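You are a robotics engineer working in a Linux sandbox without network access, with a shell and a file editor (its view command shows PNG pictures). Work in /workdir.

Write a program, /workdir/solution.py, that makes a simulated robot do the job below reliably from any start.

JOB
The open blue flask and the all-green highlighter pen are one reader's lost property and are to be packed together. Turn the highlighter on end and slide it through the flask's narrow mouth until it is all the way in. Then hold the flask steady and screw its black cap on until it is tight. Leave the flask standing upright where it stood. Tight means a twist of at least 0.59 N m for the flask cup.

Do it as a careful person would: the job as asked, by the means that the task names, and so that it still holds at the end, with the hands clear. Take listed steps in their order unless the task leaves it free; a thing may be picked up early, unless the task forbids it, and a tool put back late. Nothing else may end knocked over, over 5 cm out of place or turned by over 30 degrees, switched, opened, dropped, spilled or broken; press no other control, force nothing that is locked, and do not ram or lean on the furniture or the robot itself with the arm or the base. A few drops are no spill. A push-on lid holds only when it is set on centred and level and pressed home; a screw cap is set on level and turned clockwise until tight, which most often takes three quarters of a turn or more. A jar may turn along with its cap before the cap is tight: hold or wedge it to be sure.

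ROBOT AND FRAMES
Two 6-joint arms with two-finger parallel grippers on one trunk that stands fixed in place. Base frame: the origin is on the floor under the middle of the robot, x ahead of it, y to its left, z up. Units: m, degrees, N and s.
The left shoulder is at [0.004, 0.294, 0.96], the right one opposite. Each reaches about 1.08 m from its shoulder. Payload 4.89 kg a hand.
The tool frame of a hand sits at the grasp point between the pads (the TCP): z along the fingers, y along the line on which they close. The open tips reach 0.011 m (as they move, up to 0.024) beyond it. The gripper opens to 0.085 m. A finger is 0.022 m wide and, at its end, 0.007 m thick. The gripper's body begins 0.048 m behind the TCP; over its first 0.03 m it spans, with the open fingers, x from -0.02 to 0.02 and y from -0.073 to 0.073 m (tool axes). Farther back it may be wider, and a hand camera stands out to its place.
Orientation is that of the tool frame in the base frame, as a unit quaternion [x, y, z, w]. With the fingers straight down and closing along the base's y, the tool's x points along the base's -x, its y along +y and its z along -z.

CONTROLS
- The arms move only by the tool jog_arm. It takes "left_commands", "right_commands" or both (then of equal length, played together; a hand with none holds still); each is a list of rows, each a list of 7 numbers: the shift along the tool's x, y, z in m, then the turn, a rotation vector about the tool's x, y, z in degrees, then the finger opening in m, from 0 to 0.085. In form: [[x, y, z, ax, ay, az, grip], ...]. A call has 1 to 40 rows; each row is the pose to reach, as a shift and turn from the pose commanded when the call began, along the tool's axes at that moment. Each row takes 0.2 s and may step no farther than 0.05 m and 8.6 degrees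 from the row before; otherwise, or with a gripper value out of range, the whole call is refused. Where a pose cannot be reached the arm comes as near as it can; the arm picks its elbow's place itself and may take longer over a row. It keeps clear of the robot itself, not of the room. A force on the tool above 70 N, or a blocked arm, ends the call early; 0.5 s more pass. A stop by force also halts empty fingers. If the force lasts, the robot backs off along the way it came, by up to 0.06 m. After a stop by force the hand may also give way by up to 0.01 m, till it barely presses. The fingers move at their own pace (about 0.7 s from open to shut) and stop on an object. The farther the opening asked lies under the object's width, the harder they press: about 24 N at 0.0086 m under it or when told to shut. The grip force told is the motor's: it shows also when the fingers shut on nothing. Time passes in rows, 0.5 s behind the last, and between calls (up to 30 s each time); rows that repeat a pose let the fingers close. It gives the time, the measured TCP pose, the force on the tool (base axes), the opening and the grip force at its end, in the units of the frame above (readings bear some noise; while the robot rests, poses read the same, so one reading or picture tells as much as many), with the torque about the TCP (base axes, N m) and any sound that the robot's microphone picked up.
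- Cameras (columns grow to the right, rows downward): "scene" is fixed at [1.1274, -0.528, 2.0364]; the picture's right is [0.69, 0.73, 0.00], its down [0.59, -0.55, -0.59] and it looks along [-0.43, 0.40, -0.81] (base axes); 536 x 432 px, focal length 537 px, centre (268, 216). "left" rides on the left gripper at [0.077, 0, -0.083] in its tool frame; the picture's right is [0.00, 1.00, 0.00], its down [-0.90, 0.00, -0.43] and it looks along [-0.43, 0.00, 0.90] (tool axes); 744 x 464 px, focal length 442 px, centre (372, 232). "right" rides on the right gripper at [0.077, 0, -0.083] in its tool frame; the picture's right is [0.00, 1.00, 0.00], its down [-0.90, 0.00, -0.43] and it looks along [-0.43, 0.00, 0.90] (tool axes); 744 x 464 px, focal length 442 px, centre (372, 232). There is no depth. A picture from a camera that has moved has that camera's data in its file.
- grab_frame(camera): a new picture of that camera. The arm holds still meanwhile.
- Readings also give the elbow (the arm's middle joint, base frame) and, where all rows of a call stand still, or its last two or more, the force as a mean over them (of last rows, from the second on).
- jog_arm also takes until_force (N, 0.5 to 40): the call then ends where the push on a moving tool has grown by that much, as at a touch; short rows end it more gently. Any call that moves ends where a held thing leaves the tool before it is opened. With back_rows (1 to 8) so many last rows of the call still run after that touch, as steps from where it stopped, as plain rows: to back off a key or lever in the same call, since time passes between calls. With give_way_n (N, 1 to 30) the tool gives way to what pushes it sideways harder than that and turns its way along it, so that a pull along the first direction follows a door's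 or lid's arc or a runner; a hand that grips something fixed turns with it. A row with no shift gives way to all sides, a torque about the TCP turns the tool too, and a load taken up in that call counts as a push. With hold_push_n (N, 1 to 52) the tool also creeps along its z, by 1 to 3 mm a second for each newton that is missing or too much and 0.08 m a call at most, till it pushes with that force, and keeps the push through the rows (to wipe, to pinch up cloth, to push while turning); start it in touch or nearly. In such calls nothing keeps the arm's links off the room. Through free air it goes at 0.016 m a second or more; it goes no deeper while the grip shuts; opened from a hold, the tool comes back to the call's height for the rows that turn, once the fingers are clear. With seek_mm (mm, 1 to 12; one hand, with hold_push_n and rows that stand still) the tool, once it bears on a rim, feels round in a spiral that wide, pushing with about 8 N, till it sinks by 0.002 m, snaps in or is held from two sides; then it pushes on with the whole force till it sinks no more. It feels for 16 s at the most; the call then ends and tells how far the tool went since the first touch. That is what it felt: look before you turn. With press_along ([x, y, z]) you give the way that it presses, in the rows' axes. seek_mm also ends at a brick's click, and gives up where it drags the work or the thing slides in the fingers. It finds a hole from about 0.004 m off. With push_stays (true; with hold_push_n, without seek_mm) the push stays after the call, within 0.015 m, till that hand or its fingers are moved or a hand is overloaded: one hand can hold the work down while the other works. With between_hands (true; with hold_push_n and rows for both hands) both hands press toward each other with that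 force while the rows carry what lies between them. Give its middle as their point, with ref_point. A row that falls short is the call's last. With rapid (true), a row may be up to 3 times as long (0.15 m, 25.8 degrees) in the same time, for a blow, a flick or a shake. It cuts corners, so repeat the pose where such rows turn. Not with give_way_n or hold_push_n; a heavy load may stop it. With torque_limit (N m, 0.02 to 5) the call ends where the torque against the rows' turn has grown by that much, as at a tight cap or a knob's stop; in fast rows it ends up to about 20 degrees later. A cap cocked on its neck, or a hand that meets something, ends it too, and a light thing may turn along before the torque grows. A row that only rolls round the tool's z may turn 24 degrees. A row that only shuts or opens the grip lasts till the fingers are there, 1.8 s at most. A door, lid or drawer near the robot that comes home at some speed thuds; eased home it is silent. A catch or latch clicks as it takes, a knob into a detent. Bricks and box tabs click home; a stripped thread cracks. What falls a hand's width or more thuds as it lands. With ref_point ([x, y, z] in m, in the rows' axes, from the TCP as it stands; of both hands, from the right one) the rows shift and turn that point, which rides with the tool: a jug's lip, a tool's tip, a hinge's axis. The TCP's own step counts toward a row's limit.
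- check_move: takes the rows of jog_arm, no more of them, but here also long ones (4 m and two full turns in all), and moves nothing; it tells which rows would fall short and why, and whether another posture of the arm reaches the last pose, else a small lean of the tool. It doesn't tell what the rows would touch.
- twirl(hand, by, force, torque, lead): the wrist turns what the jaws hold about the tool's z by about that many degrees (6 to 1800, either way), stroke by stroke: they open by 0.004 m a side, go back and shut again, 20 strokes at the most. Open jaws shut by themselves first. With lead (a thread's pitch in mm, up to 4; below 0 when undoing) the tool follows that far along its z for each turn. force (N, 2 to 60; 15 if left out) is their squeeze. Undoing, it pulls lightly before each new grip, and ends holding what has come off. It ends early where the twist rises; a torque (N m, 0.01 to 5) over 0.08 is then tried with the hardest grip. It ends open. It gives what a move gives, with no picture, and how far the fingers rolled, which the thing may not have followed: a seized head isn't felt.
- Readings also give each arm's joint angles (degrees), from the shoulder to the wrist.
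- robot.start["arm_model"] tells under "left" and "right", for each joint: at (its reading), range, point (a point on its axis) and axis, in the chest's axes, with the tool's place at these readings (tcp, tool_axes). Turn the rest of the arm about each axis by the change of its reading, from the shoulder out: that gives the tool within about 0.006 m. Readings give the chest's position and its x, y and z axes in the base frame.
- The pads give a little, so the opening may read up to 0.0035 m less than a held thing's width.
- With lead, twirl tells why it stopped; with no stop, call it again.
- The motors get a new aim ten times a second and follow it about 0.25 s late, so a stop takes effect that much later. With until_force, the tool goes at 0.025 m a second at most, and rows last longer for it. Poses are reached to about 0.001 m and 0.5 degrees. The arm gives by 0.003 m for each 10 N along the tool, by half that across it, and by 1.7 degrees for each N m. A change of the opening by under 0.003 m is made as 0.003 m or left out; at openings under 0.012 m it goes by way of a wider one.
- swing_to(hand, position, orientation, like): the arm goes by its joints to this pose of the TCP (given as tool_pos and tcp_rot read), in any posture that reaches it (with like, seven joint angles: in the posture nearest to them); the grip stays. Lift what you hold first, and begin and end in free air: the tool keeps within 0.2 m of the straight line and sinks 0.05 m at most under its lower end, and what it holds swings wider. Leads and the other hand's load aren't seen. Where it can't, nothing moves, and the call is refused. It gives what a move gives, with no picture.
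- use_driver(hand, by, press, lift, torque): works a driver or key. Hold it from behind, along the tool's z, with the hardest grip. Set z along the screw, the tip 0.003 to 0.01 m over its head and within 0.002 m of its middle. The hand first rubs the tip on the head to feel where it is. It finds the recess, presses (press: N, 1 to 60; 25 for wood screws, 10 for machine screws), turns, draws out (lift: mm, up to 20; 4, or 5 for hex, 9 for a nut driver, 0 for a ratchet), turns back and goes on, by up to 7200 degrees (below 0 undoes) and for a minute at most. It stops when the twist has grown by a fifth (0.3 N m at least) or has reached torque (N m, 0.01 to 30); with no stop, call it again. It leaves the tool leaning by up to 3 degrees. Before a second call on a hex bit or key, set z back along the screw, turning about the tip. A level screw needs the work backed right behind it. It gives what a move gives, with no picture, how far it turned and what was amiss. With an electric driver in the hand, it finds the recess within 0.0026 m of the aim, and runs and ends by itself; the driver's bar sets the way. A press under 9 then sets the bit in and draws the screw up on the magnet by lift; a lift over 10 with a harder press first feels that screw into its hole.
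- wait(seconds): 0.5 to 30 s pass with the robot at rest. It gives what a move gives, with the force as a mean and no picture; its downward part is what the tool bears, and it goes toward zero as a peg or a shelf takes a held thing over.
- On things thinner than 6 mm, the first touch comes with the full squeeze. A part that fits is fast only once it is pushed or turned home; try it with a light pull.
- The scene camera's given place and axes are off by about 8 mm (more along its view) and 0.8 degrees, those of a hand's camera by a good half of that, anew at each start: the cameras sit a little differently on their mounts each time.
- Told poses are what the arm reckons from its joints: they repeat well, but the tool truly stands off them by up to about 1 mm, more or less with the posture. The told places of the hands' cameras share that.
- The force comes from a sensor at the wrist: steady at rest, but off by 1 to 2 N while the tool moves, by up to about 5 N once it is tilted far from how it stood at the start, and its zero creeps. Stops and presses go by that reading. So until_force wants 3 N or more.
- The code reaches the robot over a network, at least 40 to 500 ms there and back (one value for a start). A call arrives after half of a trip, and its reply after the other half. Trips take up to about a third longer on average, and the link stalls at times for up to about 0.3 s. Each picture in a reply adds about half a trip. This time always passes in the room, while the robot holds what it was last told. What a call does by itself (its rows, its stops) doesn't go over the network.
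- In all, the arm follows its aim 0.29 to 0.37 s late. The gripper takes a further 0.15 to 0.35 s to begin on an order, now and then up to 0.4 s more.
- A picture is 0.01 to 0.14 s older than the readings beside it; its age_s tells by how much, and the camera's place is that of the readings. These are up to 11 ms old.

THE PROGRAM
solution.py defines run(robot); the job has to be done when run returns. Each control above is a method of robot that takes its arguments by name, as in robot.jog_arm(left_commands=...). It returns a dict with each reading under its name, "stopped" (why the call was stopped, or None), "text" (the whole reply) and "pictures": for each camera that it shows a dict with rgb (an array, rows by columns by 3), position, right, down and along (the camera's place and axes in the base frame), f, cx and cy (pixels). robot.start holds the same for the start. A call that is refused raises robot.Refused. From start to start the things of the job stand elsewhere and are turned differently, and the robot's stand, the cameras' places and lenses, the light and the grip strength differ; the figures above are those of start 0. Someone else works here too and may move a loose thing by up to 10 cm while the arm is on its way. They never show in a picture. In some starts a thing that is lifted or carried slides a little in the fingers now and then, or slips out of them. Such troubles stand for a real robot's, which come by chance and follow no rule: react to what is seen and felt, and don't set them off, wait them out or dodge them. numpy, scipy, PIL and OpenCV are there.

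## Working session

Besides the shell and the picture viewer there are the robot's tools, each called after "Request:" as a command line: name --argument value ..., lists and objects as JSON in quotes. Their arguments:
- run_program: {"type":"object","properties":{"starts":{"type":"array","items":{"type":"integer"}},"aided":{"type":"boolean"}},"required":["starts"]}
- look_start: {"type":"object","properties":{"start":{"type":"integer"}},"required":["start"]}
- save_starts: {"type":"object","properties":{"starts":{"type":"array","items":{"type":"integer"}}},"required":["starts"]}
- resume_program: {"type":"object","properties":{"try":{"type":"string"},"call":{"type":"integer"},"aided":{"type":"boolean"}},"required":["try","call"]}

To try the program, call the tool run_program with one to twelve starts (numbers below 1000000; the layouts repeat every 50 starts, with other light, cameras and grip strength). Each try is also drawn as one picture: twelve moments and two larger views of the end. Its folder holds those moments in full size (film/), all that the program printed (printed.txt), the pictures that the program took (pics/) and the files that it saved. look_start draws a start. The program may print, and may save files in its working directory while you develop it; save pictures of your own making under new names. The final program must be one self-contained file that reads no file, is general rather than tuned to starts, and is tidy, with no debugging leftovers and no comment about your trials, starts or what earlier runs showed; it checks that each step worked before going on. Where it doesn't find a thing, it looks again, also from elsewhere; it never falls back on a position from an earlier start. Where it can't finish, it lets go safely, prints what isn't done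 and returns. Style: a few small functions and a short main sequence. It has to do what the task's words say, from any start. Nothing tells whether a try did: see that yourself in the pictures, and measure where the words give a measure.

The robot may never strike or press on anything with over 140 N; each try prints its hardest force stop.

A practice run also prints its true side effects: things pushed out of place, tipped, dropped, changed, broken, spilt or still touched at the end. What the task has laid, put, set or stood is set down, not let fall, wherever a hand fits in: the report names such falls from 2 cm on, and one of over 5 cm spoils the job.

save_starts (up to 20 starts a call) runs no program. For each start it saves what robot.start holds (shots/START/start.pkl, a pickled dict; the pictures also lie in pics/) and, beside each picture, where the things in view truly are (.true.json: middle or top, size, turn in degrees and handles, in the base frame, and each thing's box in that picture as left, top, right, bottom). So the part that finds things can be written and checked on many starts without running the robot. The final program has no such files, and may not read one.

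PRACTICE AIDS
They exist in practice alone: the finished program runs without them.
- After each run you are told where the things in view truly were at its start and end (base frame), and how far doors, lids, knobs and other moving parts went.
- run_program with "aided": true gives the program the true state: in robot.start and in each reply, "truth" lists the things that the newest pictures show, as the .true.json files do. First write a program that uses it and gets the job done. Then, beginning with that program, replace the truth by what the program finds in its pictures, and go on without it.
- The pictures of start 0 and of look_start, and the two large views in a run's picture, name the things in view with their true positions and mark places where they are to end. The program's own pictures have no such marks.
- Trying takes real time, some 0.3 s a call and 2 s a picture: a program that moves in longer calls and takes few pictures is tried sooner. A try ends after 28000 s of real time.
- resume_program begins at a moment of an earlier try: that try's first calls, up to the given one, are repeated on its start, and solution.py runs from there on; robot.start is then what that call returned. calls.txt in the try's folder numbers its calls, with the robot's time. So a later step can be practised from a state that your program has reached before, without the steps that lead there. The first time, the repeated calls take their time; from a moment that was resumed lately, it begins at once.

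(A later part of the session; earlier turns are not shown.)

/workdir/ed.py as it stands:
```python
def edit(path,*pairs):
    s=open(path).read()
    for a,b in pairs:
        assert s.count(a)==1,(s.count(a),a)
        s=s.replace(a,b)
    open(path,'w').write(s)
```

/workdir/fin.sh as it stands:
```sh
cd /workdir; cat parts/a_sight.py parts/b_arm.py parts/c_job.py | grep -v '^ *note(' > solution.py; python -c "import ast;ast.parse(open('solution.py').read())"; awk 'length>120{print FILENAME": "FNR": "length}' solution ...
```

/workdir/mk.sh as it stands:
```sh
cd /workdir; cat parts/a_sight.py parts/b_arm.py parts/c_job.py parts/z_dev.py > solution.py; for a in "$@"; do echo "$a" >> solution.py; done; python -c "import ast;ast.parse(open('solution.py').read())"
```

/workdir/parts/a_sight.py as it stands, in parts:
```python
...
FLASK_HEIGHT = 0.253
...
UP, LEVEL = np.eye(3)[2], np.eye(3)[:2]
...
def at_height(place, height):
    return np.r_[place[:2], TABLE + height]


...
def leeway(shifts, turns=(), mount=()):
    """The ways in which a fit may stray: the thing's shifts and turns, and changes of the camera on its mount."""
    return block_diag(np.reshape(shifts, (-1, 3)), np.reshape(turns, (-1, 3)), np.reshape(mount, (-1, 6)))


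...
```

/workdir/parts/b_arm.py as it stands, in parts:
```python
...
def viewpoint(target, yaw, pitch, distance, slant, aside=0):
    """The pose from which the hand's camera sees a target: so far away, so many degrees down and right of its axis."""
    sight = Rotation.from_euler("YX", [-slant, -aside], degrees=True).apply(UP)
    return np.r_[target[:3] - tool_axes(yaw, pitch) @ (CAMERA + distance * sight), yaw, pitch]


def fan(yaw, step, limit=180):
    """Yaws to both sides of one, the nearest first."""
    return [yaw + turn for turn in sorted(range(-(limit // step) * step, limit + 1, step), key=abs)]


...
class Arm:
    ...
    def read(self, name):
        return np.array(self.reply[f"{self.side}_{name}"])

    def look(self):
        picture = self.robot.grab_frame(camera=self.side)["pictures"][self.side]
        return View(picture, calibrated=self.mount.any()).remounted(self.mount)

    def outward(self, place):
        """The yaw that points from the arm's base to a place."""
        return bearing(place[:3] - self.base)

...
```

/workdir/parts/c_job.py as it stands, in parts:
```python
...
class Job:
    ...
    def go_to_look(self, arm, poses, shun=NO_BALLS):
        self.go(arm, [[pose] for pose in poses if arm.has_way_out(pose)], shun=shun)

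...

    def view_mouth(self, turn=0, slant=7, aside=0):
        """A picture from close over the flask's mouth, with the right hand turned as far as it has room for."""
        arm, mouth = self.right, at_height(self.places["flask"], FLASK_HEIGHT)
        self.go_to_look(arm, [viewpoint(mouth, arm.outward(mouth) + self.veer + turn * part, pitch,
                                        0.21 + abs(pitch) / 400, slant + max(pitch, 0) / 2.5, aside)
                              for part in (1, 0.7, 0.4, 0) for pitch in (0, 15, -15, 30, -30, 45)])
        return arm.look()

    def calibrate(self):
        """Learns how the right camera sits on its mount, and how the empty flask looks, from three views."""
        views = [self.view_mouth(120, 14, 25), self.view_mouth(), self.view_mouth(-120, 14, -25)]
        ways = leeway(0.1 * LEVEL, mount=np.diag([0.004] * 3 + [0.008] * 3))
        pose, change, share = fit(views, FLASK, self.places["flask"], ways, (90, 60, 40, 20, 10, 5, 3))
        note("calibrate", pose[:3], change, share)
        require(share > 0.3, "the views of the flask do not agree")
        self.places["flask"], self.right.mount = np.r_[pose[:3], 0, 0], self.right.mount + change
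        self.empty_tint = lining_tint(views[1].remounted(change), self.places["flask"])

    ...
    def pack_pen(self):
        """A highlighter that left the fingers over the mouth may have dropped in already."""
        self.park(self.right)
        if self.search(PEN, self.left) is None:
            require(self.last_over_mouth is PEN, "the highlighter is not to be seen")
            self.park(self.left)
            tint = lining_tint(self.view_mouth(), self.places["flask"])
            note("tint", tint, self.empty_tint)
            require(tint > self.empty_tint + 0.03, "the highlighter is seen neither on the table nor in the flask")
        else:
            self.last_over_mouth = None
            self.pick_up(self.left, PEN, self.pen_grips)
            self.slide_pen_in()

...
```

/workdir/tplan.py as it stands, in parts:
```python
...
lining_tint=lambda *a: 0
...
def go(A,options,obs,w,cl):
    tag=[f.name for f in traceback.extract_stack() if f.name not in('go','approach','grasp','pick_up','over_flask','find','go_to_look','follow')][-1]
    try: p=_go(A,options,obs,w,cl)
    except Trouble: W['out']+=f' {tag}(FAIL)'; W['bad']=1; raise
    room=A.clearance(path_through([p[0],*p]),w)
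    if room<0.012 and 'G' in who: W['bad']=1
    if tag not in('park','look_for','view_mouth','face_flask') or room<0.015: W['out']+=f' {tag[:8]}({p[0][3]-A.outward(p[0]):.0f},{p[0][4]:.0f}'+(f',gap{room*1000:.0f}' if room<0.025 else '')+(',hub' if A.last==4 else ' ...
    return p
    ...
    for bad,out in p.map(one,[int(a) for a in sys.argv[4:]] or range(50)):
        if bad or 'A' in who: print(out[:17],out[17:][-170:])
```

```bash
cd /workdir && for r in 523 535; do echo == $r; grep -E "highlighter \[|tint|NOTE|HEARD|TROUBLE" runs/044_start$r/notes.txt | cut -c1-170 | head -24; done; cat > t535.py <<'EOF'
import pickle,numpy as np,cv2
ims=[]
for r in (523,535):
    log=pickle.load(open(f'runs/044_start{r}/log.pkl','rb'))
    es=[e for e in log if 'view_mouth' in e['tag']]
    for e in [es[1]]+es[3:8]: ims.append(cv2.resize((255*(e['pic']['rgb'][:330,207:537]/255.)**0.7).astype(np.uint8),(330,330)))
ims+=[0*ims[0]]*(-len(ims)%4)
cv2.imwrite('m.png',np.vstack([np.hstack(ims[i:i+4]) for i in range(0,len(ims),4)])[:,:,::-1])
EOF
python t535.py
```

```text
== 523
[0|0]   T at highlighter [0.289 0.27  0.758] yaw -39.0 tilt 0
[19|46] measure highlighter [  0.298    0.2701   0.75   -38.7733  90.    ] 0.9667
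[23|55] measure highlighter [  0.2942   0.271    0.75   -38.8421  90.    ] 0.9
[26|65]   T held highlighter [ 2.4399  0.0146 20.9959] tilt 22 pitch -20.0 z 0.759
[27|68]   T MOVED highlighter [0.286 0.276 0.759] yaw -39.0 tilt 18 from [0.292 0.273 0.759] L [0.2995, 0.2669, 0.8377] R [0.4193, -0.4994, 1.1796]
[27|68] TROUBLE stopped in row 7 (left hand): the held thing left the tool
[47|114] measure highlighter [  0.2966   0.2737   0.75   -38.855   90.    ] 0.9667
[51|123] measure highlighter [  0.2918   0.2776   0.75   -38.9827  90.    ] 0.8833
[54|134]   T held highlighter [ 2.8633 -0.0236 21.1729] tilt 30 pitch -20.1 z 0.759
[61|151] NOTE fault pen_stray
[62|155] HEARD thud
[62|155]   T MOVED highlighter [ 0.387 -0.076  0.819] yaw -49.0 tilt 88 from [ 0.378 -0.073  1.118] L [0.3669, -0.0566, 1.128] R [0.3425, -0.2748, 1.1995]
[62|155] TROUBLE injected
[63|157]   T MOVED highlighter [ 0.384 -0.074  0.819] yaw 157.0 tilt 91 from [ 0.387 -0.076  0.819] L [0.3669, -0.0566, 1.128] R [0.3425, -0.2748, 1.1996]
[112|274] tint 0.0375 -0.0333
[138|342]   T MOVED highlighter [ 0.385 -0.076  0.819] yaw -101.0 tilt 89 from [ 0.384 -0.074  0.819] L None R None
== 535
[0|0]   T at highlighter [0.763 0.324 0.758] yaw 144.0 tilt 0
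[20|38] measure highlighter [  0.7566   0.3219   0.75   -36.7497  90.    ] 0.9833
[24|46] measure highlighter [  0.7544   0.3255   0.75   -36.6052  90.    ] 0.9
[27|56]   T held highlighter [-7.1058  0.065  17.5261] tilt 16 pitch -20.1 z 0.759
[34|71] NOTE fault pen_stray
[35|74] HEARD thud
[35|74]   T MOVED highlighter [ 0.836 -0.061  0.819] yaw 43.0 tilt 98 from [ 0.845 -0.052  1.129] L [0.8285, -0.0426, 1.1288] R [0.7929, -0.2521, 1.2009]
[35|74] TROUBLE injected
[88|187] tint 0.0174 0.0053
[88|187] TROUBLE the highlighter is seen neither on the table nor in the flask
[140|293] tint 0.0204 0.0053
[140|293] TROUBLE the highlighter is seen neither on the table nor in the flask
[191|397] tint 0.0026 0.0053
[191|397] TROUBLE the highlighter is seen neither on the table nor in the flask
[244|504] tint 0.0189 0.0053
[244|504] TROUBLE the highlighter is seen neither on the table nor in the flask
[295|610] tint 0.0191 0.0053
[295|610] TROUBLE the highlighter is seen neither on the table nor in the flask
[347|717] tint 0.0229 0.0053
[347|717] TROUBLE the highlighter is seen neither on the table nor in the flask
```

View /workdir/m.png

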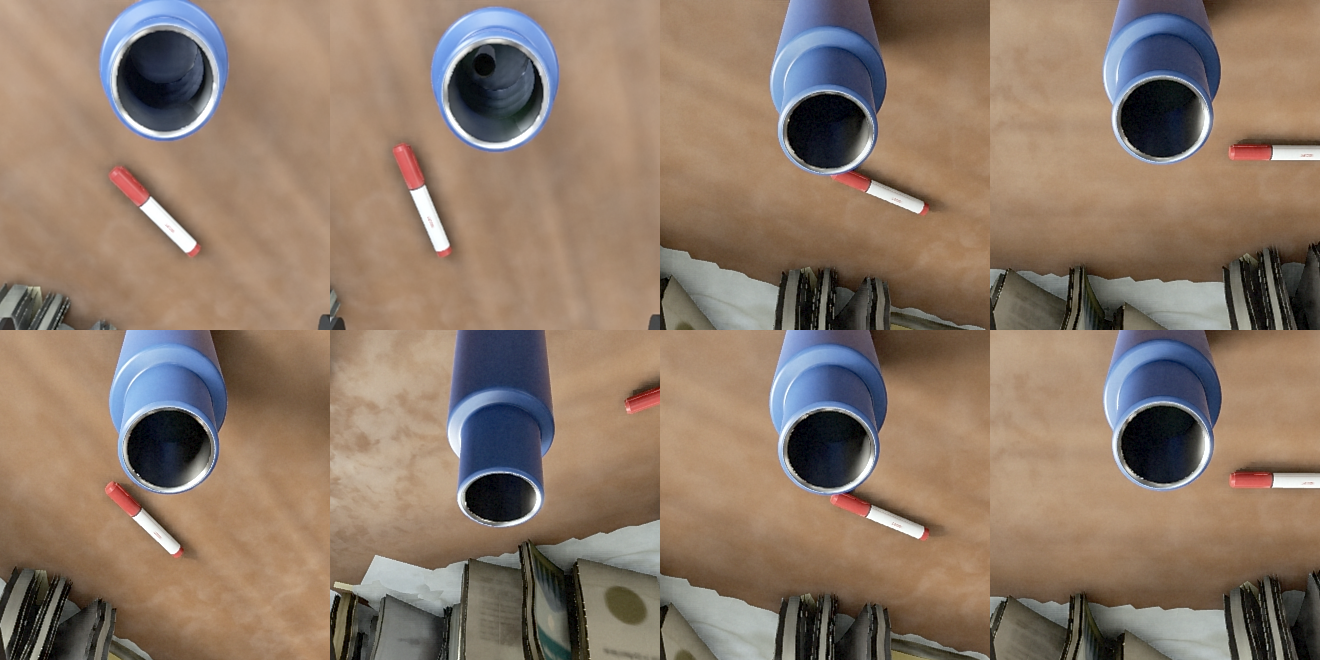

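```bash
cd /workdir && cat > /tmp/e.py <<'EOF'
import sys,re; sys.path.insert(0,'/workdir')
from ed import edit
s=open('parts/c_job.py').read()
old=s[s.index('    def view_mouth(self'):s.index('        ways = leeway(0.1 * LEVEL, mount')]
edit('parts/c_job.py',
(old,'''    def view_mouth(self, side):
        """A picture of the flask's mouth from close by, with the right hand turned far to one side (1 or -1)."""
        arm, mouth = self.right, at_height(self.places["flask"], FLASK_HEIGHT)
        self.go_to_look(arm, [viewpoint(mouth, arm.outward(mouth) + self.veer + side * turn, pitch,
                                        0.21 + abs(pitch) / 400, 14 + max(pitch, 0) / 2.5, 25 * side)
                              for turn in (120, 84, 48, 0) for pitch in (0, 15, -15, 30, -30, 45)])
        return arm.look()

    def peer_in(self):
        """A picture down the flask's neck, as nearly straight as the right arm's reach allows."""
        arm, mouth = self.right, at_height(self.places["flask"], FLASK_HEIGHT)
        self.go_to_look(arm, [viewpoint(mouth, yaw, pitch, 0.21, slant)
                              for pitch, slant in ((0, 7), (-20, 27), (-35, 35), (-50, 35))
                              for yaw in fan(arm.outward(mouth) + self.veer, 30, 150)])
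        return arm.look()

    def calibrate(self):
        """Learns how the right camera sits on its mount, and how the empty flask looks, from three views."""
        views = [self.view_mouth(1), self.peer_in(), self.view_mouth(-1)]
'''),
('''lining_tint(self.view_mouth(), ''','''lining_tint(self.peer_in(), '''))
EOF
python /tmp/e.py && sed -i "s/('park','look_for','view_mouth','face_flask')/('park','look_for','face_flask')/; s/print(out\[:17\],out\[17:\]\[-170:\])/print(out[:17],out[17:][:110] if 'H' in who else out[17:][-170:])/" tplan.py && V=0 OMP_NUM_THREADS=1 python tplan.py 1 0 AH | grep -v "peer_in(-\?[0-9],0)" | cut -c1-100; for v in -25 25 -50; do V=$v OMP_NUM_THREADS=1 python tplan.py 1 0 P; done; echo moved; V=0 OMP_NUM_THREADS=1 python tplan.py 1 0.1 F | cut -c1-200
```

```text
17 F[ 0.82 -0.14]  view_mou(59,30) peer_in(-117,0) view_mou(-59,30) pack_pen(35,-20) slide_pe(-0,70)
35 F[ 0.85 -0.05]  view_mou(62,45) peer_in(-119,-20,hub) view_mou(-11,45) pack_pen(150,-20) slide_pe
37 F[0.43 0.32] v iew_mou(59,30) peer_in(-117,0) view_mou(-12,45,hub) pack_pen(22,-20) slide_pe(-63,
38 F[0.76 0.01] v iew_mou(59,30) peer_in(-117,0) view_mou(-63,45) pack_pen(-77,-20) slide_pe(0,70) h
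45 F[0.77 0.08] v iew_mou(62,45) peer_in(-119,-20,hub) view_mou(-62,45,hub) pack_pen(51,-20) slide_p
 1 F[ 0.3  -0.03] mou(-158,0) pack_pen(20,-20) slide_pe(16,70) hold_fla(-53,70) cap_flas(0,-10) line_cap(-134,-10,gap18) VIEWS 25/30 !move-1@reach/follow -65/30 85/30 LEAN -60.0 face_flask
16 F[ 0.27 -0.09] view_mou(-156,0) pack_pen(5,-20) slide_pe(0,70) hold_fla(-52,70) cap_flas(0,0) line_cap(-134,0,gap18) VIEWS 10/30 !move-5@reach/follow -65/30 145/45 LEAN -56.0 face_flask
moved
45 F[0.76 0.18] v  slide_pe(0,70) hold_fla(0,70) cap_flas(0,15) line_cap_up(FAIL) the right hand finds no clear way P[  0.77   0.31 133.33] C[ 0.82 -0.3   0.    0.  ] LEAN -22.0 hold_flask
```

```bash
cd /workdir && python mkfault.py 35:pendrop 17:pendrop 37:pendrop 38:none 45:pendrop 44:none 41:none 43:none 47:none 48:none 49:none 24:none && echo ok
```

```text
ok
```

Request:
run_program --starts '[535,567,537,588,545,544,541,543,547,548,549,524]' --aided true

```text
start 535: the program ran to its end; ended at 411 s after 191 calls; force stops 0; side effects: none; picture: runs/045_start535/film.png
truly, at the start (base frame, m): highlighter middle [0.763, 0.324, 0.758], turned 144.0 degrees; vacuum flask middle [0.846, -0.052, 0.876], turned -36.0 degrees
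truly, at the end (base frame, m): vacuum flask middle [0.849, -0.056, 0.876], turned -43.0 degrees
Trouble: injected
Done: the highlighter is in the flask and the cap is tight at 0.67 N m.

start 567: the program ran to its end; ended at 428 s after 216 calls; force stops 0; side effects: none; picture: runs/045_start567/film.png
truly, at the start (base frame, m): highlighter middle [0.69, 0.357, 0.758], turned 31.0 degrees; vacuum flask middle [0.824, -0.141, 0.876], turned 114.0 degrees
truly, at the end (base frame, m): vacuum flask middle [0.824, -0.141, 0.876], turned 112.0 degrees
Trouble: the highlighter has been moved
Trouble: injected
Done: the highlighter is in the flask and the cap is tight at 0.81 N m.

start 537: the program ran to its end; ended at 372 s after 190 calls; force stops 0; side effects: none; picture: runs/045_start537/film.png
truly, at the start (base frame, m): highlighter middle [0.404, 0.563, 0.758], turned 47.0 degrees; vacuum flask middle [0.428, 0.323, 0.876], turned 68.0 degrees
truly, at the end (base frame, m): vacuum flask middle [0.428, 0.324, 0.876], turned 68.0 degrees
Trouble: injected
Done: the highlighter is in the flask and the cap is tight at 0.66 N m.

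start 588: the program ran to its end; ended at 304 s after 146 calls; force stops 0; side effects: none; picture: runs/045_start588/film.png
truly, at the start (base frame, m): highlighter middle [0.82, 0.313, 0.758], turned 92.0 degrees; vacuum flask middle [0.76, 0.012, 0.876], turned 90.0 degrees
truly, at the end (base frame, m): highlighter middle [0.761, 0.013, 0.819], turned -31.0 degrees; vacuum flask middle [0.761, 0.013, 0.876], turned 91.0 degrees
Done: the highlighter is in the flask and the cap is tight at 0.70 N m.

start 545: the program ran to its end; ended at 682 s after 295 calls; force stops 0; side effects: none; picture: runs/045_start545/film.png
truly, at the start (base frame, m): highlighter middle [0.771, 0.311, 0.758], turned 44.0 degrees; vacuum flask middle [0.772, 0.082, 0.876], turned 144.0 degrees
truly, at the end (base frame, m): vacuum flask middle [0.773, 0.084, 0.876], turned 144.0 degrees
Trouble: injected
Trouble: stopped in row 8 (right hand): the held thing left the tool
Done: the highlighter is in the flask and the cap is tight at 0.77 N m.

start 544: the program ran to its end; ended at 269 s after 139 calls; force stops 0; side effects: none; picture: runs/045_start544/film.png
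truly, at the start (base frame, m): highlighter middle [0.673, 0.372, 0.758], turned 28.0 degrees; vacuum flask middle [0.769, -0.264, 0.876], turned -124.0 degrees
truly, at the end (base frame, m): highlighter middle [0.77, -0.255, 0.819], turned -55.0 degrees; vacuum flask middle [0.77, -0.263, 0.876], turned -124.0 degrees
Done: the highlighter is in the flask and the cap is tight at 0.70 N m.

start 541: the program ran to its end; ended at 319 s after 140 calls; force stops 0; side effects: none; picture: runs/045_start541/film.png
truly, at the start (base frame, m): highlighter middle [0.424, 0.338, 0.758], turned 32.0 degrees; vacuum flask middle [0.467, -0.123, 0.876], turned -121.0 degrees
truly, at the end (base frame, m): highlighter middle [0.469, -0.126, 0.819], turned -62.0 degrees; vacuum flask middle [0.466, -0.124, 0.876], turned -120.0 degrees; flask cup middle [0.466, -0.124, 0.982], turned -137.0 degrees
Done: the highlighter is in the flask and the cap is tight at 0.67 N m.

start 543: the program ran to its end; ended at 326 s after 168 calls; force stops 0; side effects: none; picture: runs/045_start543/film.png
truly, at the start (base frame, m): highlighter middle [0.323, 0.128, 0.758], turned 121.0 degrees; vacuum flask middle [0.398, -0.042, 0.876], turned 87.0 degrees
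truly, at the end (base frame, m): highlighter middle [0.396, -0.041, 0.819], turned -109.0 degrees; vacuum flask middle [0.398, -0.042, 0.876], turned 87.0 degrees
Trouble: stopped in row 7 (left hand): the held thing left the tool
Done: the highlighter is in the flask and the cap is tight at 0.69 N m.

start 547: the program ran to its end; ended at 325 s after 138 calls; force stops 0; side effects: none; picture: runs/045_start547/film.png
truly, at the start (base frame, m): highlighter middle [0.291, 0.24, 0.758], turned -29.0 degrees; vacuum flask middle [0.422, -0.08, 0.876], turned -175.0 degrees
truly, at the end (base frame, m): highlighter middle [0.427, -0.078, 0.819], turned -63.0 degrees; vacuum flask middle [0.424, -0.08, 0.876], turned -174.0 degrees
Done: the highlighter is in the flask and the cap is tight at 0.69 N m.

start 548: the program ran to its end; ended at 317 s after 142 calls; force stops 0; side effects: none; picture: runs/045_start548/film.png
truly, at the start (base frame, m): highlighter middle [0.29, 0.225, 0.758], turned -114.0 degrees; vacuum flask middle [0.421, -0.22, 0.876], turned 138.0 degrees; marker pen middle [0.35, -0.016, 0.759], turned -90.0 degrees
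truly, at the end (base frame, m): highlighter middle [0.423, -0.231, 0.819], turned -97.0 degrees; vacuum flask middle [0.422, -0.219, 0.876], turned 139.0 degrees
Done: the highlighter is in the flask and the cap is tight at 0.71 N m.

start 549: the program ran to its end; ended at 267 s after 139 calls; force stops 0; side effects: none; picture: runs/045_start549/film.png
truly, at the start (base frame, m): highlighter middle [0.417, 0.324, 0.758], turned 167.0 degrees; vacuum flask middle [0.395, -0.018, 0.876], turned -160.0 degrees
truly, at the end (base frame, m): highlighter middle [0.396, -0.018, 0.819], turned -57.0 degrees; vacuum flask middle [0.395, -0.017, 0.876], turned -160.0 degrees
Done: the highlighter is in the flask and the cap is tight at 0.77 N m.

start 524: the program ran to its end; ended at 331 s after 170 calls; force stops 0; side effects: none; picture: runs/045_start524/film.png
truly, at the start (base frame, m): highlighter middle [0.273, 0.265, 0.758], turned -137.0 degrees; vacuum flask middle [0.324, -0.148, 0.876], turned -145.0 degrees
truly, at the end (base frame, m): highlighter middle [0.327, -0.152, 0.819], turned 31.0 degrees; vacuum flask middle [0.326, -0.148, 0.876], turned -144.0 degrees; flask cup middle [0.326, -0.148, 0.982], turned 97.0 degrees
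Trouble: the highlighter has been moved
Done: the highlighter is in the flask and the cap is tight at 0.73 N m.
```

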